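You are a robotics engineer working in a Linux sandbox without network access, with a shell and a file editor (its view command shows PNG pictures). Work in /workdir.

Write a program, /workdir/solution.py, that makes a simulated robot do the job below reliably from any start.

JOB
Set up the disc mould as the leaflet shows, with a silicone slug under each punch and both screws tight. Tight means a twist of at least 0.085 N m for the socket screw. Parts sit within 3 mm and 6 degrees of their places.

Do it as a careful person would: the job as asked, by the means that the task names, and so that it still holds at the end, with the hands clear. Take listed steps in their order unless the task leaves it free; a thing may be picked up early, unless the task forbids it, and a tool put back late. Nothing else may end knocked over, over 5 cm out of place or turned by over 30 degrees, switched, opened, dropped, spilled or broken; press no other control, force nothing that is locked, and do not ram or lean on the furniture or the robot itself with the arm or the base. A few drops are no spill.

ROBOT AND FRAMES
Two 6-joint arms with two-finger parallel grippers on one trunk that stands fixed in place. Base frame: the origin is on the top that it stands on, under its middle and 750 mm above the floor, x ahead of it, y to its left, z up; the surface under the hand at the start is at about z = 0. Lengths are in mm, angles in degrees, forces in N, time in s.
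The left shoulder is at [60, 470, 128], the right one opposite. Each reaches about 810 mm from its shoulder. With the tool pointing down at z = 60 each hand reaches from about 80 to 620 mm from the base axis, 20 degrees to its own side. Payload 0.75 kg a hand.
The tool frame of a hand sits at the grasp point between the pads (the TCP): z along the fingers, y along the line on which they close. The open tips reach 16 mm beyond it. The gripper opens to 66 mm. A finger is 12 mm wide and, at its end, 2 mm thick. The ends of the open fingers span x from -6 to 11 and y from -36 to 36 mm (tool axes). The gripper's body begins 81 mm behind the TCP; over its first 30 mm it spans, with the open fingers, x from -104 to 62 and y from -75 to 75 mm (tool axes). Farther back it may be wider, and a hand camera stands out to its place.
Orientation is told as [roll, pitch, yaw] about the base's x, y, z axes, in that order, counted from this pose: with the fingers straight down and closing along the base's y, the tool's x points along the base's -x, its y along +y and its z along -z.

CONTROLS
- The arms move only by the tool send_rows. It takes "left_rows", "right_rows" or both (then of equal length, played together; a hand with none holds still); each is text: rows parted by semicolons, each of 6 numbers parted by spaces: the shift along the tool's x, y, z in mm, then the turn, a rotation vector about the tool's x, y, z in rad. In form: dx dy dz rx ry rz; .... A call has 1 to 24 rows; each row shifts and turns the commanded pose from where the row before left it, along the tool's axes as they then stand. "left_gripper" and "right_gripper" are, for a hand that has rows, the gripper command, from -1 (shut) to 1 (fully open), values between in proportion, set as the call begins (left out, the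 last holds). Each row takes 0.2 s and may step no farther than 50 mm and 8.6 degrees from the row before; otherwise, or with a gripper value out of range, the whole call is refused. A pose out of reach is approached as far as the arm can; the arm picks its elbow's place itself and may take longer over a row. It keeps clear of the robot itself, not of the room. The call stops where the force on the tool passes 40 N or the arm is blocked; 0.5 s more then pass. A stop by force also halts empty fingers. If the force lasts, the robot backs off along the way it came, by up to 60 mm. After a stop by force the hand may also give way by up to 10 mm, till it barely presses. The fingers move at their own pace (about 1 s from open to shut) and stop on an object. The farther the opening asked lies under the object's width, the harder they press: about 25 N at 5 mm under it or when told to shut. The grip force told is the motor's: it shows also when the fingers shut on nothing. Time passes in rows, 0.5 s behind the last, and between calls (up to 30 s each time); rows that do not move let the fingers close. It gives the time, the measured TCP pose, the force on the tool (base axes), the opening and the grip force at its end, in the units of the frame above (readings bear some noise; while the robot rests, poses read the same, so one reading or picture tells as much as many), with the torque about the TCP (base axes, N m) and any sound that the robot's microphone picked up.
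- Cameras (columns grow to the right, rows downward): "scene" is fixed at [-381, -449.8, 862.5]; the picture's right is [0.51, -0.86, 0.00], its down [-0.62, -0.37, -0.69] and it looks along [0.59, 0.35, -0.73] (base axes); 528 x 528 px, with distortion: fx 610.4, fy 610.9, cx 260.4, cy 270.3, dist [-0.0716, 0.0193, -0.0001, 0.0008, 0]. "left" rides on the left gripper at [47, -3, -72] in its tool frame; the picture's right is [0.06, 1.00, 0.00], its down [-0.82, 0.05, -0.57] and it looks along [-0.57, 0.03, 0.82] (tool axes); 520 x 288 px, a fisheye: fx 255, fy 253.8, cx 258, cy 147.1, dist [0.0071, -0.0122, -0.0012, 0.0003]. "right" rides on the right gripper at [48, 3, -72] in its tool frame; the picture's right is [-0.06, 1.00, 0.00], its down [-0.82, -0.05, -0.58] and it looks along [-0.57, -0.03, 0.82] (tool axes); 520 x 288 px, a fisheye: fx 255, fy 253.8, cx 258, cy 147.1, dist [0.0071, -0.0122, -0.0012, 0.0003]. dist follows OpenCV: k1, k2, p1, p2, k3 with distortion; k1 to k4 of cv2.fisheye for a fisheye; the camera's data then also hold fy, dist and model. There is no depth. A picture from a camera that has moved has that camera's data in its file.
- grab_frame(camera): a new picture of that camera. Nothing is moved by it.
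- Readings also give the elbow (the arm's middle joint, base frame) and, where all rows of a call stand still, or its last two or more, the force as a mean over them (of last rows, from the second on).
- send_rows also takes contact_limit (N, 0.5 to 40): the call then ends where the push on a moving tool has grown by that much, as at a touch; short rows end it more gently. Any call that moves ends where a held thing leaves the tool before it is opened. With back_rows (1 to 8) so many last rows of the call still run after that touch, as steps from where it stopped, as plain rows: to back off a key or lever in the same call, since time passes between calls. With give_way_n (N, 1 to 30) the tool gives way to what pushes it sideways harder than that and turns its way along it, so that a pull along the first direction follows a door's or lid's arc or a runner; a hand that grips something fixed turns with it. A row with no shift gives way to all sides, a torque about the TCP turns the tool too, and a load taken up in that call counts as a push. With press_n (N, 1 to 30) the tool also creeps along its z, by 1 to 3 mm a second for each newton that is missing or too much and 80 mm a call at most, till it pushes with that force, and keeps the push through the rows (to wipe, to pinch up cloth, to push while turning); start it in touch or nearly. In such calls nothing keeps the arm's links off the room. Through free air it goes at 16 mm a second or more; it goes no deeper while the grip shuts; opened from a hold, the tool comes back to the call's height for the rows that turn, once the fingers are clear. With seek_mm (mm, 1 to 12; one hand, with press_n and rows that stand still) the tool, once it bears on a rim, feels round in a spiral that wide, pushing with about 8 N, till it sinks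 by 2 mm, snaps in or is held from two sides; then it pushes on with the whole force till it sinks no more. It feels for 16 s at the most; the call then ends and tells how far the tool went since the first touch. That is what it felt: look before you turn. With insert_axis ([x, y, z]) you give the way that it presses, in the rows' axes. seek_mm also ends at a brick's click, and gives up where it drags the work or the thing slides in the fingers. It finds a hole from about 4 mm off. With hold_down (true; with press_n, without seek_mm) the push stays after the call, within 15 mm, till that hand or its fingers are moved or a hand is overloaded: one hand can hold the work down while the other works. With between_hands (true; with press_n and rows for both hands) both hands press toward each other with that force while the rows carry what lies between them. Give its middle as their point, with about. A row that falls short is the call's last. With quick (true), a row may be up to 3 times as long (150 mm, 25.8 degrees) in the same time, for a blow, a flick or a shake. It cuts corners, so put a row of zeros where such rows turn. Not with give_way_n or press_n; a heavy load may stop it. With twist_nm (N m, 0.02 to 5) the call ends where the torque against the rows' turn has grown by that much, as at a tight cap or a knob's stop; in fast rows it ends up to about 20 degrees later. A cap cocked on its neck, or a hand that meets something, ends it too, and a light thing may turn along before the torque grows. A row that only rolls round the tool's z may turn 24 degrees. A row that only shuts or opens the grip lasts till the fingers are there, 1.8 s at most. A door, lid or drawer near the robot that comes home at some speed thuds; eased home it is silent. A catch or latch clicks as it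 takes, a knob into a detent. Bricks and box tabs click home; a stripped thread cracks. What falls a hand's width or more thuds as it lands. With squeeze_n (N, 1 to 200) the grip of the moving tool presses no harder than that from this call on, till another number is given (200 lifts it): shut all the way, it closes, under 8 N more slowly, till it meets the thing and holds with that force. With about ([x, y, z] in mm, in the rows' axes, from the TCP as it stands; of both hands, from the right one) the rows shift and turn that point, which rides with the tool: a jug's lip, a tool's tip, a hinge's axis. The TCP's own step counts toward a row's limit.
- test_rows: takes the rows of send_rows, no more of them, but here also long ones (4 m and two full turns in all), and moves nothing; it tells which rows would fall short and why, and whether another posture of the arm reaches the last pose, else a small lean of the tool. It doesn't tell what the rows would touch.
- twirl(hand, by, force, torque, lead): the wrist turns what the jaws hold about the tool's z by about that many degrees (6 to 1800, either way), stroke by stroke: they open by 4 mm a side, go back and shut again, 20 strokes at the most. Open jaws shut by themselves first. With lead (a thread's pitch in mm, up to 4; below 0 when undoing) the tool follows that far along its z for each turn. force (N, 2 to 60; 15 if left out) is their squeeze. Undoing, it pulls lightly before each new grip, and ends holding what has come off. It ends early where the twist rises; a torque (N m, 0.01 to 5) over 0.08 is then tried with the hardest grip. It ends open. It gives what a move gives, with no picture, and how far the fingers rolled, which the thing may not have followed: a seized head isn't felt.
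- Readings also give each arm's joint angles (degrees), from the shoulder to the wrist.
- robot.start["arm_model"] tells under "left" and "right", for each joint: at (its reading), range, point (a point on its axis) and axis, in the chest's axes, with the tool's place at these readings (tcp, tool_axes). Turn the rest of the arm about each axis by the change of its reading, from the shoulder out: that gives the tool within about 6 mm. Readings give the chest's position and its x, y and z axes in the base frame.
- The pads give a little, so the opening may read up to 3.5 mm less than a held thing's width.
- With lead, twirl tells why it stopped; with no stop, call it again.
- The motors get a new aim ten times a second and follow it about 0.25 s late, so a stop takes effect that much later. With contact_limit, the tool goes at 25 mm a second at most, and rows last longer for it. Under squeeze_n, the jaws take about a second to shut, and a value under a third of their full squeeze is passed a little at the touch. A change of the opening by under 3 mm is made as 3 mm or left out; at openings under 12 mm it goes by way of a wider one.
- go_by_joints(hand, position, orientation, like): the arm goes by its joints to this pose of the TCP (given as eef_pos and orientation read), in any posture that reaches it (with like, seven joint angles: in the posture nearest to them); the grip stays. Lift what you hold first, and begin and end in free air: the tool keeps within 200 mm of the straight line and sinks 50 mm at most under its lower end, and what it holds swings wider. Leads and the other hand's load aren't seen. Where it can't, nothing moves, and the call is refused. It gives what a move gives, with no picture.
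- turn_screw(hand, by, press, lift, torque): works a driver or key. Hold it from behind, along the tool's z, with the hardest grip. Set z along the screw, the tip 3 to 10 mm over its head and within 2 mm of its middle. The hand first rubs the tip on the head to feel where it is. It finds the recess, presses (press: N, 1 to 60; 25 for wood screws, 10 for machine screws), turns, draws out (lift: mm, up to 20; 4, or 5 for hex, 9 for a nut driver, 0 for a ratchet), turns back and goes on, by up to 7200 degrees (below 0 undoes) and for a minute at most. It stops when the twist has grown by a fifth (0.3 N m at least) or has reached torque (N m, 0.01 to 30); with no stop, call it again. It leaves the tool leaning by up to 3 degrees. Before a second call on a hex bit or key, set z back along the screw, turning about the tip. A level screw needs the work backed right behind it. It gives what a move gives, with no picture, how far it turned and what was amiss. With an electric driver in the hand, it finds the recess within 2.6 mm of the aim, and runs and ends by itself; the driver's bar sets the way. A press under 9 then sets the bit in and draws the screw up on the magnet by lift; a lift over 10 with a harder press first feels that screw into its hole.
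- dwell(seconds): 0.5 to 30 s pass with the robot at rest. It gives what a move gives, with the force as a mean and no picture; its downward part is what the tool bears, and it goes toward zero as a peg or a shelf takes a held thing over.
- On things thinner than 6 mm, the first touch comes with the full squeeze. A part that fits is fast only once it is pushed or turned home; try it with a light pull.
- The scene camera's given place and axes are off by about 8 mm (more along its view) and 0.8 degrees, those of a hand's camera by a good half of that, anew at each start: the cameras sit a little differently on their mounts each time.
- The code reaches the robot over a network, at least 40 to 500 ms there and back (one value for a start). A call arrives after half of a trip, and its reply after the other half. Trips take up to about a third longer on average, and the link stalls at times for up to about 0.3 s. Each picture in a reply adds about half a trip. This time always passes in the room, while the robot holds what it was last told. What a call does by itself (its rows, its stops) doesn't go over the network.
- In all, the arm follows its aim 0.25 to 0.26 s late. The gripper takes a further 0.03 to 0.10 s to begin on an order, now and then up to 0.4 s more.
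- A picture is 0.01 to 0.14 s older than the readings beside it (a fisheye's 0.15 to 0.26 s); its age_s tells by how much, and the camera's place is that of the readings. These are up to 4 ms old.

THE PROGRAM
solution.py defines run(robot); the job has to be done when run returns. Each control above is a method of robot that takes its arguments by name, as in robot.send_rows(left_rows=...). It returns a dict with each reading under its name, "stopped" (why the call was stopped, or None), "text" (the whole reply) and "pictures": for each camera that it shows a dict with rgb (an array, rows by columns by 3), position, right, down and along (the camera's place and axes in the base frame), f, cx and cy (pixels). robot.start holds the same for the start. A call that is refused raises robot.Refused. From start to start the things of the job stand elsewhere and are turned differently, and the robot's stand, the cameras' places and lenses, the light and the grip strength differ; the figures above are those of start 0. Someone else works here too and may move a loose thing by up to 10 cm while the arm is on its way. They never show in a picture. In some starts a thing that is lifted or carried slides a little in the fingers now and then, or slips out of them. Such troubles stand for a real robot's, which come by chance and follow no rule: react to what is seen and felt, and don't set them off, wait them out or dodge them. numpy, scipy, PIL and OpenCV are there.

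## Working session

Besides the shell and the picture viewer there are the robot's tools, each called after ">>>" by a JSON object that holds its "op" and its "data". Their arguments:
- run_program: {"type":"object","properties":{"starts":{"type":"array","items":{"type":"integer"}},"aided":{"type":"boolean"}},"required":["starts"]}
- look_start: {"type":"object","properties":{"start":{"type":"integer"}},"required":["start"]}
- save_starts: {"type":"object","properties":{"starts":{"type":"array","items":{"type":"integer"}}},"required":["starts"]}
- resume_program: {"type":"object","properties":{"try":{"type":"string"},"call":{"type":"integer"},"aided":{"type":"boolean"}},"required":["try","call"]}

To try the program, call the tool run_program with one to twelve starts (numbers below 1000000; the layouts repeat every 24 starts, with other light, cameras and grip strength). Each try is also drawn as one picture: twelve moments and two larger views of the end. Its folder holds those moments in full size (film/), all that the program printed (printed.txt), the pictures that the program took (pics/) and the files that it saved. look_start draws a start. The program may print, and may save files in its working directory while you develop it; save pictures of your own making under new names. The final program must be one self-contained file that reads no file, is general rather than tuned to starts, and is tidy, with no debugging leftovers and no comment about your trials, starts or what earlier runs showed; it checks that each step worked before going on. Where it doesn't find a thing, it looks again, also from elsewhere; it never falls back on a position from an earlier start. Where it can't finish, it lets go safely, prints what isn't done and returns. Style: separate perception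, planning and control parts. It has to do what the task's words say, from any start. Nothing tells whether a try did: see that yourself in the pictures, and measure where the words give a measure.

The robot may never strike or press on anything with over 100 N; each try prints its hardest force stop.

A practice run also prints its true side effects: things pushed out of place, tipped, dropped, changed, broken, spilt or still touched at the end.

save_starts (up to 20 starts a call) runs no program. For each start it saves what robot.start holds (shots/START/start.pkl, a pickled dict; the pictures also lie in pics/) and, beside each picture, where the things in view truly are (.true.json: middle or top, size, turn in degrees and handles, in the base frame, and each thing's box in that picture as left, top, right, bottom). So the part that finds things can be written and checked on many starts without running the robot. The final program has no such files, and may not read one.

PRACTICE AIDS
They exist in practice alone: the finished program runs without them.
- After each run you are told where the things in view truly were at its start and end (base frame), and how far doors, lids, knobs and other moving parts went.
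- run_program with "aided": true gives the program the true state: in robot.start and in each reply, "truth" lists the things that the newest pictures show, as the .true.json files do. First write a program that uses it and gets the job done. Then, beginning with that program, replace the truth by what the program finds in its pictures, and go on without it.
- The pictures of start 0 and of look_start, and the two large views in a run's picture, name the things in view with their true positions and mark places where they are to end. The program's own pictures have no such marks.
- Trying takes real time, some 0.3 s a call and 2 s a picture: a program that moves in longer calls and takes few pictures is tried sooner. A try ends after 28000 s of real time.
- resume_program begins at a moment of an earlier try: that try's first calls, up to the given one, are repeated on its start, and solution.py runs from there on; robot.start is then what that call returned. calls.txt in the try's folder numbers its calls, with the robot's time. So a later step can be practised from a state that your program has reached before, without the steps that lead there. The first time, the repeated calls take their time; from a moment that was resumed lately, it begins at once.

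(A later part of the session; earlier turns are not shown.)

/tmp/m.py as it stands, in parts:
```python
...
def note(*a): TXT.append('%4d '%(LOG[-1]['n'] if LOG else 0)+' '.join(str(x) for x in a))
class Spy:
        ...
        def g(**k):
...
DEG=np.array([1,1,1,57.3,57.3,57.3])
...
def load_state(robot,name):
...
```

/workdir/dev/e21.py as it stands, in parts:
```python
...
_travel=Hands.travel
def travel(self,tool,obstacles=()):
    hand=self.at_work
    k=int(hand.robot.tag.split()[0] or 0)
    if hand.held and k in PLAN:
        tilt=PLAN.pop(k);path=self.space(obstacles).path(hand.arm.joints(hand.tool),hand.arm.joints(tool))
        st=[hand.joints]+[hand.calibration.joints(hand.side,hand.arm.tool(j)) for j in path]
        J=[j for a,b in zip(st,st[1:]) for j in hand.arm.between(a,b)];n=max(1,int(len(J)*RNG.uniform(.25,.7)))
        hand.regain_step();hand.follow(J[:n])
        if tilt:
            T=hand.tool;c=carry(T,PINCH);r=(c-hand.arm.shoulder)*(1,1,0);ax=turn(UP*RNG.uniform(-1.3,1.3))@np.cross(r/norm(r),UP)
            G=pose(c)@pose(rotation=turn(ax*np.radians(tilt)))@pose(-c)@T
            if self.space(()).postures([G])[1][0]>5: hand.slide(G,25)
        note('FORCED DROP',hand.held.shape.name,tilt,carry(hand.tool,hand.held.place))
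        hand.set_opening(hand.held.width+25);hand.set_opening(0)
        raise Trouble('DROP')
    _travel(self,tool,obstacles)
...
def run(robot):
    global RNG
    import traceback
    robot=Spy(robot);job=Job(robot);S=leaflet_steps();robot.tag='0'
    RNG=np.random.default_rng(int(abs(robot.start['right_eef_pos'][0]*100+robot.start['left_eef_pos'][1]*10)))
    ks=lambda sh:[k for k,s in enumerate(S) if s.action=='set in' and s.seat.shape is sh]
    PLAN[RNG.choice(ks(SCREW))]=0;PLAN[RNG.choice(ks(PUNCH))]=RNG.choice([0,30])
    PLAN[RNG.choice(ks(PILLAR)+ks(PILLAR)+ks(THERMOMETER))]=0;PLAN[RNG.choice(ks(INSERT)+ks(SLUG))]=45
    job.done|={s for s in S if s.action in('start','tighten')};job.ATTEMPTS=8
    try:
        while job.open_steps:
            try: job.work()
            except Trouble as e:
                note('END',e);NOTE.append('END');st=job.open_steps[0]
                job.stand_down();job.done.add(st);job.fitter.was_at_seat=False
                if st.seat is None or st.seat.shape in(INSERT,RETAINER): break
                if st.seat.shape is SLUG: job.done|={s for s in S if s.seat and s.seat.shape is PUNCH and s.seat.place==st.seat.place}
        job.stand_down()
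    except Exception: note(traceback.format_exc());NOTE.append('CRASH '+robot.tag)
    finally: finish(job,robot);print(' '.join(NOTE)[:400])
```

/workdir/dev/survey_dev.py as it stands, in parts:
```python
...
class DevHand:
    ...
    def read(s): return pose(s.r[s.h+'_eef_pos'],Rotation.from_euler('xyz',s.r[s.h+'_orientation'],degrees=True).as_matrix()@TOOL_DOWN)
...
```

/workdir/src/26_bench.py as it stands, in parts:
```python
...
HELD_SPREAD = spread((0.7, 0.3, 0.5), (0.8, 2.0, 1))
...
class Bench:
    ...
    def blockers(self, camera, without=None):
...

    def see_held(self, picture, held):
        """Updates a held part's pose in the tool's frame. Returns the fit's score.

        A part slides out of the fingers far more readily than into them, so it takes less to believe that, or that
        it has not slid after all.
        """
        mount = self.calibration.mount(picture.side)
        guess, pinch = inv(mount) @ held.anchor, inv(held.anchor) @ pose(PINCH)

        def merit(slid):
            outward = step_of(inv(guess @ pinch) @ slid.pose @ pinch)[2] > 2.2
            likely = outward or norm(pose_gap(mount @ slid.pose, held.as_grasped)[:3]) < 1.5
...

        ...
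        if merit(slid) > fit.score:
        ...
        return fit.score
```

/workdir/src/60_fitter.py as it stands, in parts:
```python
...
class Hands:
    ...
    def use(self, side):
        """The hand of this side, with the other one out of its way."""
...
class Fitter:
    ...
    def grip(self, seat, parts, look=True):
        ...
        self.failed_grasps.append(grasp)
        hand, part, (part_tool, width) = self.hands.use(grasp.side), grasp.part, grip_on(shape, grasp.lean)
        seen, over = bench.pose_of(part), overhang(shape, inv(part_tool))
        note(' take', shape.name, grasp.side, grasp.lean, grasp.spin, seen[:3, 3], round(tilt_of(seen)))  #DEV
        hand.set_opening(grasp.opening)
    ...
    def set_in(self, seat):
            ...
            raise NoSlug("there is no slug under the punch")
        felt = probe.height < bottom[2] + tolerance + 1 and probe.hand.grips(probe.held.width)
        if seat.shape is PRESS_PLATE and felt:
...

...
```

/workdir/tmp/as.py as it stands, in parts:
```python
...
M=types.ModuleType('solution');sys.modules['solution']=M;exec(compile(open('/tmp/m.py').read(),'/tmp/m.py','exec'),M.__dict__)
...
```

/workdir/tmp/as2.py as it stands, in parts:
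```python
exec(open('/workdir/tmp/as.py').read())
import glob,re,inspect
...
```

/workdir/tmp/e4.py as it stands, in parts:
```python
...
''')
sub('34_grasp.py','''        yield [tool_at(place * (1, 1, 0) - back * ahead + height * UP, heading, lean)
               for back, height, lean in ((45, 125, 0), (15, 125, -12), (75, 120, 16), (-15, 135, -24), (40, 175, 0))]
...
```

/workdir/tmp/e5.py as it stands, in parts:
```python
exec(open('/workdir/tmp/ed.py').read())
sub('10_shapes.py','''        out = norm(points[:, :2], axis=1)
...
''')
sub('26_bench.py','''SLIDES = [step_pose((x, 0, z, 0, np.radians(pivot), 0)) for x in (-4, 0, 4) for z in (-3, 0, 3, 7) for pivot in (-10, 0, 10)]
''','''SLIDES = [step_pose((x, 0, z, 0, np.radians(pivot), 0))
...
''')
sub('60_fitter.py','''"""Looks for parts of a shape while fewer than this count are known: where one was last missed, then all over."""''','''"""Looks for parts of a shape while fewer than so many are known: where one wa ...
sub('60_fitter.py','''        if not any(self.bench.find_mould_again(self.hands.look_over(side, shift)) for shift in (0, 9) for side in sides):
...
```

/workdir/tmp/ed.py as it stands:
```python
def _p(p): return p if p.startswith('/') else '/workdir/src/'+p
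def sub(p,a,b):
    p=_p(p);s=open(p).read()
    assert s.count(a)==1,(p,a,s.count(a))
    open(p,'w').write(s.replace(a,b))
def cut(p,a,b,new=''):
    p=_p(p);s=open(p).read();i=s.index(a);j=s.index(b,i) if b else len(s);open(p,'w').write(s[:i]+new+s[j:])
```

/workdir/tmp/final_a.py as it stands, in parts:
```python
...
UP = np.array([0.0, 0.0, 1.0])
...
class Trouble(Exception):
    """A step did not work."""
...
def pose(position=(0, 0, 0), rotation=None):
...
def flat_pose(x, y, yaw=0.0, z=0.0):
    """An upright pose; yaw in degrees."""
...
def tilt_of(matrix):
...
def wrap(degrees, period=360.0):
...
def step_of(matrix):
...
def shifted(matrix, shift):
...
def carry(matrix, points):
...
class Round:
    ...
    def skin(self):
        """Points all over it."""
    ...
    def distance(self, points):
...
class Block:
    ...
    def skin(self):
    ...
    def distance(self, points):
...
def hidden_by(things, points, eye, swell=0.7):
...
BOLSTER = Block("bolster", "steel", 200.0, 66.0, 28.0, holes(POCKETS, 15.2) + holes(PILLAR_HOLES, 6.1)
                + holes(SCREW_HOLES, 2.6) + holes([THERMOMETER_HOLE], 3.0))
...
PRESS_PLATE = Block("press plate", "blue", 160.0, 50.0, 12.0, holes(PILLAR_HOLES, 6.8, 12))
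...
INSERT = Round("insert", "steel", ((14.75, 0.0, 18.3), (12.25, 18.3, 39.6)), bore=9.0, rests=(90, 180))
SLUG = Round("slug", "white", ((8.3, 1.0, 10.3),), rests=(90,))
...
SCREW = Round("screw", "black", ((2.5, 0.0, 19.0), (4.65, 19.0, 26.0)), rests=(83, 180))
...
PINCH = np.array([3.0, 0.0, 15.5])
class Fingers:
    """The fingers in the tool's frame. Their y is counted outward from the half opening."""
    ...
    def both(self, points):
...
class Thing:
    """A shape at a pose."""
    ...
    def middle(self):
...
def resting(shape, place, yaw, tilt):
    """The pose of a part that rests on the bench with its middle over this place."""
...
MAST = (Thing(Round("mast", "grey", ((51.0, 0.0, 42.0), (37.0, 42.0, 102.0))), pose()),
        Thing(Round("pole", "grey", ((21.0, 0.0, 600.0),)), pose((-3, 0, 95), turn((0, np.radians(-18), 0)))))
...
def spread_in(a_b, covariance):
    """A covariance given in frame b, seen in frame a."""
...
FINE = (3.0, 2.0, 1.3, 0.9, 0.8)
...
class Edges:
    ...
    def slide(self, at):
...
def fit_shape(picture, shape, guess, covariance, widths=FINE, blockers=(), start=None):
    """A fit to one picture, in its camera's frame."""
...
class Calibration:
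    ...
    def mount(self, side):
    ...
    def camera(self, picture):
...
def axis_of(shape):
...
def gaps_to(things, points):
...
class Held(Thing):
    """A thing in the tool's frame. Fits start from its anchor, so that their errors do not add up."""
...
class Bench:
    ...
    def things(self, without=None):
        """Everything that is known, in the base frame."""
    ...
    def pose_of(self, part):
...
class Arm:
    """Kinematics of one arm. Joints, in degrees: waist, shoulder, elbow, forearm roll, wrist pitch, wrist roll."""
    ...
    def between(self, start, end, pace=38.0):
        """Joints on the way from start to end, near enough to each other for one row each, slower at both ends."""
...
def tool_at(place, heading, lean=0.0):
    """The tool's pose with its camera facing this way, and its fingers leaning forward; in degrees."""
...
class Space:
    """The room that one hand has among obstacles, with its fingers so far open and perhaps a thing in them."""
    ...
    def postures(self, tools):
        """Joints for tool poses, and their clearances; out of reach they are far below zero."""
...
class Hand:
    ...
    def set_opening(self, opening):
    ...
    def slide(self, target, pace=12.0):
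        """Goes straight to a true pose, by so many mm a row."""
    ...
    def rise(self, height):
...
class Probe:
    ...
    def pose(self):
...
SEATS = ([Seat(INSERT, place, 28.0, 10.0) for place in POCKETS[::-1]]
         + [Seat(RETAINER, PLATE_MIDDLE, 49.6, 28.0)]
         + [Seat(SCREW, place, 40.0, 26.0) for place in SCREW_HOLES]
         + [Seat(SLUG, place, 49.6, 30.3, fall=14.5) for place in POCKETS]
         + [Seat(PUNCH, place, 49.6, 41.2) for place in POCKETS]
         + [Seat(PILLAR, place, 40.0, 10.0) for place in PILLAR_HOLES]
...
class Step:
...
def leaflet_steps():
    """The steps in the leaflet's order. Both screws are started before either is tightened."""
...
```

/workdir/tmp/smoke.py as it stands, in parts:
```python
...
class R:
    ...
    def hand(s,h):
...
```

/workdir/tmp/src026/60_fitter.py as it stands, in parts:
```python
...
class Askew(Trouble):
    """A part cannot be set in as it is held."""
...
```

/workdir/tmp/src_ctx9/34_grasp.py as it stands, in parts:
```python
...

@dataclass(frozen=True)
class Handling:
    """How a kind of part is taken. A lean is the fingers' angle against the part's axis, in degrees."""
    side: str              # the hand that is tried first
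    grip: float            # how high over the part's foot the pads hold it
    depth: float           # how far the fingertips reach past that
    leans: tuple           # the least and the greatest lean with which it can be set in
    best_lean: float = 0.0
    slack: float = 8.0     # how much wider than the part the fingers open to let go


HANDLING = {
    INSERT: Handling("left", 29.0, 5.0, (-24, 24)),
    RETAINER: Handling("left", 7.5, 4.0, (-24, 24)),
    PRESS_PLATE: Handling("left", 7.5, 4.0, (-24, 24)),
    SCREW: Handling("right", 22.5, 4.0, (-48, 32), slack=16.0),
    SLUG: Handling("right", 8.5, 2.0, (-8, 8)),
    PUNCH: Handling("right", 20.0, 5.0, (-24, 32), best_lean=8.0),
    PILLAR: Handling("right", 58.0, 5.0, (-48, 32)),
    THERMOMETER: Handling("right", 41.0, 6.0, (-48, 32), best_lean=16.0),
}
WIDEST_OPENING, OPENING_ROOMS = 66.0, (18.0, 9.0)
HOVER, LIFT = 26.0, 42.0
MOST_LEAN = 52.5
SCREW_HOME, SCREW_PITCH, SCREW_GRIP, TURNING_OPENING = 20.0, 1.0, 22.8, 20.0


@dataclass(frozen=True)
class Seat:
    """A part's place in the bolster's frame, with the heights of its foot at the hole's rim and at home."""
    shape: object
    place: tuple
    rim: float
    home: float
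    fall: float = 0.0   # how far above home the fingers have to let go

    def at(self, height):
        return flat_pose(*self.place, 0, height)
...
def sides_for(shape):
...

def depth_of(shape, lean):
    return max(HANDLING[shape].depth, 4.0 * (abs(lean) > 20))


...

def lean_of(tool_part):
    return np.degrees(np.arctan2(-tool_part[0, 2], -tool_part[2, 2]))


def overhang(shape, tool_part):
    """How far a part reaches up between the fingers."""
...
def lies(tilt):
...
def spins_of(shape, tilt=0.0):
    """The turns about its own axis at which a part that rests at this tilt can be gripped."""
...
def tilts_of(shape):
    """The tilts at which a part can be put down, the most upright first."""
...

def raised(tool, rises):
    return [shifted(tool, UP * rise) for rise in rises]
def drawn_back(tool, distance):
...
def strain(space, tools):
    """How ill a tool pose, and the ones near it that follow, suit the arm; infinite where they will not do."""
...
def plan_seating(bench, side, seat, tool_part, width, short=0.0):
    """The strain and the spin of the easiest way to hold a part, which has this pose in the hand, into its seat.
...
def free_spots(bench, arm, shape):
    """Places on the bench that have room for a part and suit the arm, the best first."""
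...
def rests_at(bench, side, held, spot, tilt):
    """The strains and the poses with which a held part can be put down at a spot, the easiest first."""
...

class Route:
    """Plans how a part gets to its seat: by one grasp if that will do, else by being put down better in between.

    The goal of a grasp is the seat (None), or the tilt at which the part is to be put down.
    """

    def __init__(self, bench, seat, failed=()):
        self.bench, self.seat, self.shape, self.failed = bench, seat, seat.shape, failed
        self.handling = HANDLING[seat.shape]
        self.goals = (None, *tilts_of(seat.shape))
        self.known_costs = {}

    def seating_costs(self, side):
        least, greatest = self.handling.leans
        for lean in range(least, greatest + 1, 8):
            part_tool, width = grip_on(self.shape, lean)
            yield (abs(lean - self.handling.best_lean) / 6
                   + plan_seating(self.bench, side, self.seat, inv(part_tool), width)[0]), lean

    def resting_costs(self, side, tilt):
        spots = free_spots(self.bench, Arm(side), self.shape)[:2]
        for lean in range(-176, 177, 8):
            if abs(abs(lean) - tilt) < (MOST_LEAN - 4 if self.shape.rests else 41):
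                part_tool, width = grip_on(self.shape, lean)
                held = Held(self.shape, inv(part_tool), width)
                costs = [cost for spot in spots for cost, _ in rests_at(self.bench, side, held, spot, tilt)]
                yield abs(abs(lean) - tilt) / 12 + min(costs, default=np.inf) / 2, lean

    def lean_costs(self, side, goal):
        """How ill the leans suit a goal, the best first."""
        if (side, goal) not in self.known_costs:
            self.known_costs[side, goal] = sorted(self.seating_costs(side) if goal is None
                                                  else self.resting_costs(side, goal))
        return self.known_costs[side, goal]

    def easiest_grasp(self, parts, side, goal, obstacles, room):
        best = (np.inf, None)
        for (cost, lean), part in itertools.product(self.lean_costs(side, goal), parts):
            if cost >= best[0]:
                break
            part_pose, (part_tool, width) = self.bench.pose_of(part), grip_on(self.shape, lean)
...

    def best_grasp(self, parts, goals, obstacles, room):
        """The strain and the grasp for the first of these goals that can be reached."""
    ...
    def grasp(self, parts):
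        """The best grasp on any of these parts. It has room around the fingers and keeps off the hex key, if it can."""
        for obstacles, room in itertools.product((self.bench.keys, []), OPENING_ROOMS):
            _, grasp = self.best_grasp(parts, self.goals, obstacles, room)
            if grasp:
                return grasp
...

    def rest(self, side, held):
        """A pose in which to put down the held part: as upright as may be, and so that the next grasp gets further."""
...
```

```bash
cd /workdir; grep -n "grip_on\|\.lean\b\|lean_costs\|depth_of" src/*.py dev/e2[014].py; cat > tmp/e6.py <<'E'
exec(open('/workdir/tmp/ed.py').read())
cut('34_grasp.py','def depth_of(shape, lean):','def lean_of(tool_part):','''@dataclass(frozen=True, eq=False)
class Grip:
    """The tool's pose on a part, in the part's frame, and the part's width between the fingers.

    The fingertips may stay short of that pose by the spare depth.
    """
    lean: float
    tool: np.ndarray
    width: float
    spare_depth: float

    def held(self, shape):
        return Held(shape, inv(self.tool), self.width)


def grip_on(shape, lean, height=None):
    """The grip across a part: at its usual height, or at its thickest if the fingers come from its side."""
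    if height is None:
        height = HANDLING[shape].grip if abs(lean) < 60 else np.mean(max(shape.steps)[1:])
    if isinstance(shape, Block):
        width = shape.width
    else:
        width = 2 * max(radius for radius, low, high in shape.steps if low <= height <= high)
    depth = max(HANDLING[shape].depth, 4.0 * (abs(lean) > 20))
    return Grip(lean, tool_at(UP * height, 0, lean) @ pose(UP * depth - PINCH), width, depth - 0.5)


def makeshift_grips(shape):
    """Grips that serve only to lift a lying part away from a wall: across it elsewhere, or by its two ends."""
    if isinstance(shape, Block):
        return []
    across = [grip_on(shape, side * lean, height) for side in (-1, 1) for lean in range(45, 136, 15)
              for height in (4, shape.height / 2, shape.height - 4)]
    by_ends = [Grip(90, tool_at(UP * shape.height / 2, 0, 90) @ flat_pose(0, 0, roll) @ pose((shift, 0, 3) - PINCH),
                    shape.height, 4.5) for roll in (-90, 90) for shift in (-3, 0, 3)]
    return across + by_ends * (shape.height < WIDEST_OPENING - 12)


''')
cut('34_grasp.py','''@dataclass(frozen=True)
class Grasp:''','def raised(tool, rises):','''@dataclass(frozen=True)
class Grasp:
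    part: Thing
    side: str
    grip: Grip
    spin: float
    opening: float

    def frame(self, part_pose):
        """The part's pose, turned about its axis so that the grip applies."""
        return part_pose @ flat_pose(0, 0, self.spin)

    def tool(self, part_pose):
        """The tool's pose, raised where the fingertips would meet the bench."""
        tool = self.frame(part_pose) @ self.grip.tool
        lowest = carry(tool, np.vstack(Fingers(self.opening).both([Fingers.TIP_NEAR, Fingers.TIP_FAR])))[:, 2].min()
        return shifted(tool, UP * max(min(part_pose[2, 3], 0) + 0.6 - lowest, 0))

    def shallowness(self, part_pose):
        """What it costs that the bench keeps the fingertips from closing around the part's middle."""
        _, aside, lost = carry(inv(self.tool(part_pose)) @ self.frame(part_pose) @ self.grip.tool, PINCH) - PINCH
        return np.inf if lost > self.grip.spare_depth else 4 * abs(aside) + lost ** 2

    def is_blind(self, bench):
        """Whether the part lies behind something for the camera of the hand that comes for it."""
        part_pose = bench.pose_of(self.part)
        eye = (drawn_back(self.tool(part_pose), 15) @ bench.calibration.mount(self.side))[:3, 3]
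        points = carry(part_pose, axis_of(self.part.shape))
        return lies(tilt_of(part_pose)) and hidden_by(bench.things(without=self.part), points, eye).mean() > 0.5

    def resembles(self, other):
        return (norm(self.part.place - other.part.place) < 10 and self.side == other.side
                and self.grip.width == other.grip.width and abs(self.grip.lean - other.grip.lean) < 10
                and abs(wrap(self.spin - other.spin)) < 35)


''')
cut('34_grasp.py','class Route:','''    def best_grasp(self''','''class Route:
    """Plans how a part gets to its seat: by one grasp if that will do, else by being put down better in between.

    The goal of a grasp is the seat, or the tilt at which the part is to be put down, or just to get it clear.
    """

    SEAT, CLEAR = "seat", "clear"

    def __init__(self, bench, seat, failed=()):
        self.bench, self.seat, self.shape, self.failed = bench, seat, seat.shape, failed
        self.handling = HANDLING[seat.shape]
        self.goals = (self.SEAT, *tilts_of(seat.shape))
        self.known_costs = {}

    def seating_costs(self, side):
        least, greatest = self.handling.leans
        for lean in range(least, greatest + 1, 8):
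            grip = grip_on(self.shape, lean)
            yield (abs(lean - self.handling.best_lean) / 6
                   + plan_seating(self.bench, side, self.seat, inv(grip.tool), grip.width)[0]), grip

    def resting_costs(self, side, tilt):
        spots = free_spots(self.bench, Arm(side), self.shape)[:2]
        for lean in range(-176, 177, 8):
            if abs(abs(lean) - tilt) < (MOST_LEAN - 4 if self.shape.rests else 41):
                grip = grip_on(self.shape, lean)
                costs = [cost for spot in spots
                         for cost, _ in rests_at(self.bench, side, grip.held(self.shape), spot, tilt)]
                yield abs(abs(lean) - tilt) / 12 + min(costs, default=np.inf) / 2, grip

    def grip_costs(self, side, goal):
        """How ill the grips suit a goal, the best first."""
        if goal == self.CLEAR:
            return [(0.0, grip) for grip in makeshift_grips(self.shape)]
        if (side, goal) not in self.known_costs:
            costs = self.seating_costs(side) if goal == self.SEAT else self.resting_costs(side, goal)
            self.known_costs[side, goal] = sorted(costs, key=first_of)
        return self.known_costs[side, goal]

    def easiest_grasp(self, parts, side, goal, obstacles, room):
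        best = (np.inf, None)
        for (cost, grip), part in itertools.product(self.grip_costs(side, goal), parts):
            if cost >= best[0]:
                break
            part_pose, opening = self.bench.pose_of(part), min(grip.width + room, WIDEST_OPENING)
            back = overhang(self.shape, inv(grip.tool)) + HOVER
            space = Space(side, self.bench.things(without=part) + obstacles, opening)
            for spin in spins_of(self.shape, tilt_of(part_pose)):
                grasp = Grasp(part, side, grip, spin, opening)
                tool = grasp.tool(part_pose)
                way = raised(tool, (0, LIFT / 2, LIFT)) + [drawn_back(tool, 12), drawn_back(tool, back)]
                total = (cost + grasp.shallowness(part_pose) + 30 * sum(map(grasp.resembles, self.failed))
                         + strain(space, way))
                if total < best[0]:
                    best = min(best, (total + 12 * grasp.is_blind(self.bench), grasp), key=first_of)
        return best

''')
sub('34_grasp.py','''        """The best grasp on any of these parts. It has room around the fingers and keeps off the hex key, if it can."""
        for obstacles, room in itertools.product((self.bench.keys, []), OPENING_ROOMS):
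            _, grasp = self.best_grasp(parts, self.goals, obstacles, room)
''','''        """The best grasp on any of these parts. It has room around the fingers and keeps off the hex key, if it can."""
        for obstacles, goals, room in itertools.product((self.bench.keys, []), (self.goals, [self.CLEAR]), OPENING_ROOMS):
            _, grasp = self.best_grasp(parts, goals, obstacles, room)
''')
sub('60_fitter.py','''        hand, part, (part_tool, width) = self.hands.use(grasp.side), grasp.part, grip_on(shape, grasp.lean)
        seen, over = bench.pose_of(part), overhang(shape, inv(part_tool))
        note(' take', shape.name, grasp.side, grasp.lean, grasp.spin,''','''        hand, part, width = self.hands.use(grasp.side), grasp.part, grasp.grip.width
        seen, over = bench.pose_of(part), overhang(shape, inv(grasp.grip.tool))
        look = look and not grasp.is_blind(bench)
        note(' take', shape.name, grasp.side, grasp.grip.lean, grasp.spin, width, grasp.opening, 'look' * look,''')
E
python tmp/e6.py; cat > tmp/wall.py <<'E'
exec(open('/workdir/tmp/as.py').read())
import time
from multiprocessing import Pool
def one(a):
    sh,k=a;shape=M.__dict__[sh];rng=np.random.default_rng(k)
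    seat=[s for s in SEATS if s.shape is shape][-1];st=leaflet_steps().index(Step('set in',seat))
    job=load_state(None,'/workdir/runs/037_start%d/state%d.pkl'%(53+k%12,st));b=job.bench
    for _ in range(999):
        side=rng.choice([-1,1]);yaw=rng.uniform(0,360) if k%2 else rng.choice([0,180])+rng.normal(0,5)
        rest=resting(shape,(rng.uniform(-90,90),side*rng.uniform(33,90),0),yaw,shape.rests[0])
        gap=BOLSTER.distance(carry(rest,shape.skin())).min();T=Thing(shape,b.mould.pose@rest)
        if 0.2<gap<12 and gaps_to([t for t in b.things() if t.shape is not BOLSTER]+list(MAST),carry(T.pose,shape.skin())).min()>3: break
    b.loose.append(T);t=time.time();R=Route(b,seat)
    try: g=R.grasp([T])
    except Trouble: return '%s gap %.0f yaw %.0f NONE %.0fs'%(sh,gap,wrap(yaw,180),time.time()-t)
    mk=not any(g.grip is gr for v in R.known_costs.values() for _,gr in v)
    sp=Space(g.side,b.things(without=T),g.opening);cl=sp.postures([g.tool(T.pose)])[1][0]
    s='%s gap %.0f yaw %.0f %s %s w %.0f op %.0f lean %d spin %d bl %d cl %.1f'%(sh,gap,wrap(yaw,180),'MAKE' if mk else 'norm',g.side[0],g.grip.width,g.opening,g.grip.lean,g.spin,g.is_blind(b),cl)
    if mk:
        b.loose.remove(T);h=Held(shape,inv(g.tool(T.pose))@g.frame(T.pose),g.grip.width)
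        try: r=R.rest(g.side,h);s+=' rest %d'%tilt_of(r)
        except Trouble: s+=' NOREST'
    return s+' %.0fs'%(time.time()-t)
for s in Pool(2).imap(one,[(sh,k) for sh in sys.argv[1].split(',') for k in range(int(sys.argv[2]))]): print(s,flush=True)
E
timeout 560 python tmp/wall.py SCREW,SLUG,PUNCH 12
```

```text
src/34_grasp.py:56:def depth_of(shape, lean):
src/34_grasp.py:60:def grip_on(shape, lean):
src/34_grasp.py:67:    return tool_at(UP * height, 0, lean) @ pose(UP * depth_of(shape, lean) - PINCH), width
src/34_grasp.py:109:        tool = self.frame(part_pose) @ grip_on(self.part.shape, self.lean)[0]
src/34_grasp.py:115:        nominal = self.frame(part_pose) @ grip_on(self.part.shape, self.lean)[0]
src/34_grasp.py:117:        return np.inf if lost > depth_of(self.part.shape, self.lean) - 0.5 else 4 * abs(aside) + lost ** 2
src/34_grasp.py:121:                and abs(self.lean - other.lean) < 10 and abs(wrap(self.spin - other.spin)) < 35)
src/34_grasp.py:198:            part_tool, width = grip_on(self.shape, lean)
src/34_grasp.py:206:                part_tool, width = grip_on(self.shape, lean)
src/34_grasp.py:211:    def lean_costs(self, side, goal):
src/34_grasp.py:220:        for (cost, lean), part in itertools.product(self.lean_costs(side, goal), parts):
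src/34_grasp.py:223:            part_pose, (part_tool, width) = self.bench.pose_of(part), grip_on(self.shape, lean)
src/60_fitter.py:242:        hand, part, (part_tool, width) = self.hands.use(grasp.side), grasp.part, grip_on(shape, grasp.lean)
src/60_fitter.py:244:        note(' take', shape.name, grasp.side, grasp.lean, grasp.spin, seen[:3, 3], round(tilt_of(seen)))  #DEV
SCREW gap 5 yaw -1 MAKE r w 26 op 44 lean 90 spin -12 bl 0 cl 3.4 rest 83 11s
SCREW gap 3 yaw 81 norm r w 9 op 27 lean 80 spin 0 bl 0 cl 6.6 4s
SCREW gap 0 yaw -3 MAKE r w 26 op 44 lean 90 spin -12 bl 0 cl 1.1 rest 83 11s
SCREW gap 9 yaw 84 norm r w 9 op 27 lean 80 spin 0 bl 0 cl 6.6 4s
SCREW gap 0 yaw -1 NONE 13s
SCREW gap 3 yaw -69 MAKE r w 5 op 23 lean -90 spin 180 bl 0 cl 6.3 rest 83 11s
SCREW gap 9 yaw -1 norm r w 9 op 18 lean -88 spin 204 bl 0 cl 1.4 9s
SCREW gap 2 yaw -37 MAKE r w 5 op 23 lean -120 spin 180 bl 0 cl 1.8 rest 83 10s
SCREW gap 9 yaw 7 norm r w 9 op 18 lean -88 spin 204 bl 0 cl 0.9 9s
SCREW gap 3 yaw -72 norm r w 9 op 27 lean -48 spin 180 bl 0 cl 7.7 1s
SCREW gap 5 yaw -4 MAKE r w 26 op 44 lean 90 spin 12 bl 0 cl 2.2 rest 83 11s
SCREW gap 12 yaw 4 norm r w 9 op 18 lean 80 spin -24 bl 0 cl 4.0 9s
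SLUG gap 2 yaw -1 MAKE r w 10 op 28 lean 90 spin -12 bl 0 cl 5.6 rest 90 11s
SLUG gap 10 yaw 81 norm r w 17 op 35 lean 80 spin -12 bl 0 cl 6.1 6s
SLUG gap 1 yaw -3 MAKE r w 10 op 28 lean 90 spin -12 bl 0 cl 3.6 rest 90 11s
SLUG gap 4 yaw 58 MAKE r w 17 op 26 lean -75 spin 156 bl 0 cl 0.8 rest 90 13s
SLUG gap 2 yaw -0 MAKE r w 10 op 28 lean 90 spin -12 bl 0 cl 3.3 rest 90 11s
SLUG gap 9 yaw -69 norm r w 17 op 35 lean -104 spin 168 bl 0 cl 3.4 6s
SLUG gap 11 yaw -1 norm r w 17 op 26 lean 88 spin -24 bl 0 cl 3.0 8s
SLUG gap 4 yaw -37 NONE 13s
SLUG gap 6 yaw 7 MAKE r w 10 op 28 lean 90 spin 12 bl 0 cl 5.3 rest 90 11s
SLUG gap 10 yaw -72 norm l w 17 op 35 lean -40 spin 180 bl 0 cl 6.7 3s
SLUG gap 1 yaw -4 MAKE r w 10 op 28 lean 90 spin 24 bl 0 cl 4.5 rest 90 9s
SLUG gap 8 yaw 4 MAKE r w 10 op 28 lean 90 spin -12 bl 0 cl 7.4 rest 90 11s
PUNCH gap 11 yaw 1 norm r w 24 op 33 lean -48 spin 156 bl 0 cl 1.1 12s
PUNCH gap 8 yaw -17 MAKE r w 27 op 45 lean 90 spin 12 bl 0 cl 2.9 rest 76 15s
PUNCH gap 11 yaw 4 norm r w 24 op 33 lean -48 spin 204 bl 0 cl 1.1 12s
PUNCH gap 10 yaw 34 norm r w 24 op 42 lean -48 spin 204 bl 0 cl 1.3 2s
PUNCH gap 10 yaw 3 norm r w 24 op 33 lean -80 spin 156 bl 0 cl 1.9 12s
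PUNCH gap 11 yaw 19 norm r w 24 op 42 lean 32 spin -24 bl 0 cl 2.0 0s
PUNCH gap 11 yaw 9 norm r w 24 op 33 lean 88 spin -24 bl 0 cl 2.5 12s
PUNCH gap 2 yaw -73 norm r w 24 op 42 lean -88 spin 192 bl 0 cl 1.3 6s
PUNCH gap 10 yaw -1 norm r w 24 op 33 lean 80 spin 24 bl 0 cl 1.8 12s
PUNCH gap 1 yaw -72 norm l w 24 op 42 lean -24 spin 180 bl 0 cl 5.8 1s
PUNCH gap 8 yaw -2 MAKE r w 17 op 26 lean 60 spin 24 bl 0 cl 1.6 rest 76 14s
PUNCH gap 6 yaw -19 MAKE r w 27 op 45 lean 90 spin 0 bl 0 cl 8.0 rest 76 14s
```

```bash
cd /workdir; cat > tmp/e7.py <<'E'
exec(open('/workdir/tmp/ed.py').read())
cut('34_grasp.py','def makeshift_grips(shape):','def lean_of(tool_part):','''def makeshift_grips(shape):
    """Yields costs and grips that serve only to lift a lying part away from a wall.

    They take it across at other heights, or by its two ends. If they come askew, it turns straight between the pads.
    """
    grips = [grip_on(shape, side * lean, height) for side in (-1, 1) for lean in range(45, 136, 15)
             for height in (4, shape.height / 2, shape.height - 4)]
    if shape.height < WIDEST_OPENING - 12:
        grips += [Grip(90, tool_at(UP * shape.height / 2, 0, 90) @ flat_pose(0, 0, roll) @ pose((shift, 0, 3) - PINCH),
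                       shape.height, 4.5) for roll in (-90, 90) for shift in (-3, 0, 3)]
    for askew, grip in itertools.product((0, -20, 20), grips):
        if not askew or abs(grip.lean) == 90:
            yield abs(askew) / 4, replace(grip, tool=grip.tool @ pose(PINCH) @ flat_pose(0, 0, askew) @ pose(-PINCH))


''')
sub('34_grasp.py','''            return [(0.0, grip) for grip in makeshift_grips(self.shape)]
''','''            return makeshift_grips(self.shape) if self.shape.rests else ()
''')
cut('34_grasp.py','    def easiest_grasp(self','        for (cost, grip), part','''    def easiest_grasp(self, parts, side, goal, obstacles, room, limit):
        best = (limit, None)
''')
cut('34_grasp.py','    def best_grasp(self','    def rest(self','''    def best_grasp(self, parts, goals, obstacles, room, limit=np.inf):
        """The strain and the grasp for the first of these goals that can be reached with a strain under the limit."""
        for goal, side in itertools.product(goals, sides_for(self.shape)):
            cost, grasp = self.easiest_grasp(parts, side, goal, obstacles, room, limit)
            if grasp:
                return cost, grasp
        return np.inf, None

    def grasp(self, parts):
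        """The best grasp on any of these parts.

        If it can, it is none that keeps failing, keeps off the hex key, is no makeshift and has room at the fingers.
        """
        for limit, obstacles, goals, room in itertools.product((2 * self.FAILURE, np.inf), (self.bench.keys, []),
                                                               (self.goals, [self.CLEAR]), OPENING_ROOMS):
            _, grasp = self.best_grasp(parts, goals, obstacles, room, limit)
            if grasp:
                return grasp
        raise Trouble(f"no grasp suits the {self.shape.name}")

''')
sub('34_grasp.py','''    SEAT, CLEAR = "seat", "clear"
''','''    SEAT, CLEAR = "seat", "clear"
    FAILURE = 30.0   # what it costs that a like grasp has failed
''')
sub('34_grasp.py','''                total = (cost + grasp.shallowness(part_pose) + 30 * sum(map(grasp.resembles, self.failed))
''','''                total = (cost + grasp.shallowness(part_pose) + self.FAILURE * sum(map(grasp.resembles, self.failed))
''')
E
python tmp/e7.py; timeout 570 python tmp/wall.py SCREW,SLUG,INSERT,PILLAR,THERMOMETER 12 | awk '{print}' | cut -c1-80
```

```text
SCREW gap 5 yaw -1 MAKE r w 26 op 44 lean 90 spin -12 bl 0 cl 3.4 rest 83 11s
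SCREW gap 3 yaw 81 norm r w 9 op 27 lean 80 spin 0 bl 0 cl 6.6 3s
SCREW gap 0 yaw -3 MAKE r w 26 op 44 lean 90 spin -12 bl 0 cl 1.1 rest 83 11s
SCREW gap 9 yaw 84 norm r w 9 op 27 lean 80 spin 0 bl 0 cl 6.6 4s
SCREW gap 0 yaw -1 MAKE r w 26 op 44 lean 90 spin 12 bl 0 cl 3.3 rest 83 11s
SCREW gap 3 yaw -69 MAKE r w 5 op 23 lean -90 spin 180 bl 0 cl 6.3 rest 83 11s
SCREW gap 9 yaw -1 norm r w 9 op 18 lean -88 spin 204 bl 0 cl 1.4 8s
SCREW gap 2 yaw -37 MAKE r w 5 op 23 lean -120 spin 180 bl 0 cl 1.8 rest 83 10s
SCREW gap 9 yaw 7 norm r w 9 op 18 lean -88 spin 204 bl 0 cl 0.9 9s
SCREW gap 3 yaw -72 norm r w 9 op 27 lean -48 spin 180 bl 0 cl 7.7 0s
SCREW gap 5 yaw -4 MAKE r w 26 op 44 lean 90 spin 12 bl 0 cl 2.2 rest 83 11s
SCREW gap 12 yaw 4 norm r w 9 op 18 lean 80 spin -24 bl 0 cl 4.0 9s
SLUG gap 2 yaw -1 MAKE r w 10 op 28 lean 90 spin -12 bl 0 cl 5.6 rest 90 10s
SLUG gap 10 yaw 81 norm r w 17 op 35 lean 80 spin -12 bl 0 cl 6.1 5s
SLUG gap 1 yaw -3 MAKE r w 10 op 28 lean 90 spin -12 bl 0 cl 3.6 rest 90 10s
SLUG gap 4 yaw 58 MAKE r w 17 op 35 lean 90 spin -24 bl 0 cl 3.4 rest 90 10s
SLUG gap 2 yaw -0 MAKE r w 10 op 28 lean 90 spin -12 bl 0 cl 3.3 rest 90 10s
SLUG gap 9 yaw -69 norm r w 17 op 35 lean -104 spin 168 bl 0 cl 3.4 5s
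SLUG gap 11 yaw -1 norm r w 17 op 26 lean 88 spin -24 bl 0 cl 3.0 7s
SLUG gap 4 yaw -37 MAKE r w 10 op 28 lean 90 spin -12 bl 0 cl 1.0 rest 90 9s
SLUG gap 6 yaw 7 MAKE r w 10 op 28 lean 90 spin 12 bl 0 cl 5.3 rest 90 10s
SLUG gap 10 yaw -72 norm l w 17 op 35 lean -40 spin 180 bl 0 cl 6.7 3s
SLUG gap 1 yaw -4 MAKE r w 10 op 28 lean 90 spin 24 bl 0 cl 4.5 rest 90 9s
SLUG gap 8 yaw 4 MAKE r w 10 op 28 lean 90 spin -12 bl 0 cl 7.4 rest 90 10s
INSERT gap 11 yaw -2 norm l w 30 op 38 lean -96 spin 156 bl 0 cl 2.4 12s
INSERT gap 6 yaw -17 MAKE l w 40 op 58 lean 90 spin 12 bl 0 cl 1.5 rest 90 14s
INSERT gap 10 yaw 4 norm l w 24 op 34 lean -56 spin 204 bl 0 cl 1.0 11s
INSERT gap 7 yaw 34 norm l w 30 op 48 lean -64 spin 192 bl 0 cl 2.2 6s
INSERT gap 7 yaw 3 MAKE r w 40 op 58 lean 90 spin 12 bl 0 cl 6.2 rest 90 15s
INSERT gap 4 yaw 19 norm r w 24 op 42 lean -48 spin 168 bl 0 cl 1.9 3s
INSERT gap 5 yaw 9 MAKE l w 40 op 58 lean 90 spin 0 bl 0 cl 9.6 rest 90 14s
INSERT gap 3 yaw -80 norm l w 24 op 42 lean -48 spin 180 bl 0 cl 9.0 2s
INSERT gap 7 yaw -1 norm l w 24 op 34 lean -56 spin 204 bl 0 cl 0.5 11s
INSERT gap 11 yaw 10 norm r w 24 op 42 lean -48 spin 168 bl 0 cl 1.4 3s
INSERT gap 5 yaw -2 MAKE l w 40 op 58 lean 90 spin -12 bl 0 cl 4.3 rest 90 13s
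INSERT gap 4 yaw -19 norm l w 30 op 38 lean 96 spin -24 bl 0 cl 2.5 12s
PILLAR gap 4 yaw -1 NONE 17s
PILLAR gap 8 yaw -68 norm l w 12 op 30 lean -40 spin 180 bl 0 cl 7.7 1s
PILLAR gap 1 yaw -3 NONE 17s
PILLAR gap 1 yaw 34 norm l w 12 op 30 lean -120 spin 168 bl 0 cl 1.4 6s
PILLAR gap 5 yaw -0 NONE 18s
PILLAR gap 5 yaw 19 norm r w 12 op 30 lean -40 spin 180 bl 0 cl 4.1 0s
PILLAR gap 10 yaw 9 norm r w 12 op 30 lean 56 spin -12 bl 0 cl 1.4 3s
PILLAR gap 5 yaw 5 MAKE r w 12 op 21 lean 90 spin 24 bl 0 cl 3.0 rest 90 9s
PILLAR gap 4 yaw 7 norm r w 12 op 21 lean -96 spin 204 bl 0 cl 0.6 6s
PILLAR gap 4 yaw -77 norm r w 12 op 30 lean 88 spin 0 bl 0 cl 6.7 3s
PILLAR gap 1 yaw -4 NONE 17s
PILLAR gap 3 yaw -19 norm l w 12 op 30 lean -128 spin 168 bl 0 cl 1.8 6s
THERMOMETER gap 10 yaw -2 norm r w 29 op 38 lean 64 spin -24 bl 0 cl 0.7 13s
THERMOMETER gap 3 yaw -17 NONE 32s
THERMOMETER gap 8 yaw 4 MAKE r w 6 op 24 lean 60 spin 24 bl 0 cl 5.5 rest 73 17s
THERMOMETER gap 10 yaw 85 norm r w 29 op 47 lean -32 spin 180 bl 0 cl 13.1 1s
THERMOMETER gap 8 yaw 3 norm r w 29 op 47 lean 64 spin 24 bl 0 cl 1.9 3s
THERMOMETER gap 8 yaw -56 norm r w 29 op 47 lean 72 spin 0 bl 0 cl 4.8 3s
THERMOMETER gap 10 yaw 9 norm r w 29 op 38 lean -80 spin 156 bl 0 cl 1.5 14s
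THERMOMETER gap 3 yaw -80 norm r w 29 op 47 lean -32 spin 168 bl 0 cl 8.3 1s
THERMOMETER gap 8 yaw -1 MAKE r w 6 op 24 lean 60 spin 24 bl 0 cl 4.0 rest 73 17
THERMOMETER gap 8 yaw -31 norm r w 29 op 38 lean -80 spin 156 bl 0 cl 2.0 13s
THERMOMETER gap 6 yaw -2 MAKE r w 6 op 15 lean 60 spin 12 bl 0 cl 1.5 rest 73 18
THERMOMETER gap 1 yaw -19 MAKE r w 6 op 24 lean -75 spin 156 bl 0 cl 4.9 rest 73
```

```bash
cd /workdir; cat > tmp/e8.py <<'E'
exec(open('/workdir/tmp/ed.py').read())
sub('26_bench.py','''    def see_held(self, picture, held):''','''    def is_unmoved(self, picture, held):
        """Whether a part that has been pushed into the mould is still where it was in the fingers."""
        guess, pinch = inv(self.calibration.mount(picture.side)) @ held.pose, inv(held.pose) @ pose(PINCH)
        fit = fit_shape(picture, held.shape, guess, spread_in(pinch, HELD_SPREAD), FINE[1:],
                        self.blockers(self.calibration.camera(picture)))
        note('  unmoved %.2f %.2f' % (fit.score, fit.seen), step_of(inv(pinch) @ inv(guess) @ fit.pose @ pinch) * DEG)  #DEV
        return fit.score > 0.2

    def see_held(self, picture, held):''')
sub('60_fitter.py','''        felt = probe.height < bottom[2] + tolerance + 1''','''        if seat.shape is SCREW and not self.bench.is_unmoved(probe.hand.look(), probe.held):
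            raise Askew("the screw has moved in the fingers")
        felt = probe.height < bottom[2] + tolerance + 1''')
E
python tmp/e8.py; python - <<'E'
s=open('/workdir/dev/e21.py').read()
a=s.index("        tilt=PLAN.pop(k)");b=s.index("        raise Trouble('DROP')")
s=s[:a]+'''        PLAN.pop(k);held=hand.held;sh=held.shape;B=self.bench;sp=Space(hand.side,B.things(),held.width+10);best=(99,None);want=RNG.uniform(1,9)
        for _ in range(1500):
            tilt={SLUG:50,INSERT:50}.get(sh,32);yaw=RNG.choice([0,180])+RNG.normal(0,30)
            P=B.mould.pose@resting(sh,(RNG.uniform(-70,70),RNG.choice([-1,1])*RNG.uniform(36,62),0),yaw,tilt)@flat_pose(0,0,RNG.choice([0,180,90,270,45,135,225,315]))
            P=shifted(P,UP*2.5);gap=gaps_to(B.things()+list(MAST),carry(P,sh.skin())).min()
            if gap>1 and abs(gap-want)<best[0] and BOLSTER.distance(carry(inv(B.mould.pose)@P,sh.skin())).min()<16 and np.isfinite(strain(sp,raised(P@inv(held.pose),(0,10,25,50)))): best=(abs(gap-want),P,gap)
        if best[1] is None: note('NO WALL PLACE');return _travel(self,tool,obstacles)
        T=best[1]@inv(held.pose);_travel(self,shifted(T,UP*50));hand.slide(T,8)
        note('FORCED DROP',sh.name,best[2],carry(hand.tool,held.place))
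        hand.set_opening(held.width+10);hand.rise(50);hand.set_opening(0)
'''+s[b:]
s=s.replace("PLAN[RNG.choice(ks(SCREW))]=0;","PLAN[ks(SCREW)[0]]=PLAN[ks(SCREW)[1]]=0;").replace("PLAN[RNG.choice(ks(INSERT)+ks(SLUG))]=45","PLAN[RNG.choice(ks(INSERT))]=PLAN[RNG.choice(ks(SLUG))]=45")
s=s.replace("    job.done|={s for s in S if s.action in('start','tighten')};","    job.done|={s for s in S if s.action in('start','tighten') or (s.seat and s.seat.shape is PRESS_PLATE)};")
open('/workdir/dev/e25.py','w').write(s)
E
./build.sh dev/e25.py; timeout 500 python tmp/smoke.py 037_start54 330 2>&1 | tail -22; grep -i "FORCED\|NO WALL\|unmoved\|Traceback" /tmp/smoke/notes.txt
```

```text
3012 solution.py
   0 == survey the bench 
  82 == set in the insert at (24.0, 0.0) 
 118 == set in the insert at (-12.0, 0.0) 
 153 == set in the insert at (-48.0, 0.0) 
 170 TROUBLE Trouble DROP 
 170 == set in the insert at (-48.0, 0.0) recover
 173 == set in the insert at (-48.0, 0.0) 
 196 TROUBLE Absent the insert is not where it was 
 196 == set in the insert at (-48.0, 0.0) recover
 198 == set in the insert at (-48.0, 0.0) 
 272 == set in the retainer plate at (-12.0, 0.0) 
 309 == set in the screw at (-80.0, -13.0) 
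 329 TROUBLE Trouble DROP 
 329 == set in the screw at (-80.0, -13.0) recover
3:DROP 3:insert is not where it 5:DROP
calls 331 107 s
 167 FORCED DROP insert 1.5501794721464819 [ 212.63 -100.44   13.8 ]
 326 FORCED DROP screw 7.701213149676505 [197.6  -45.85   3.83]
```

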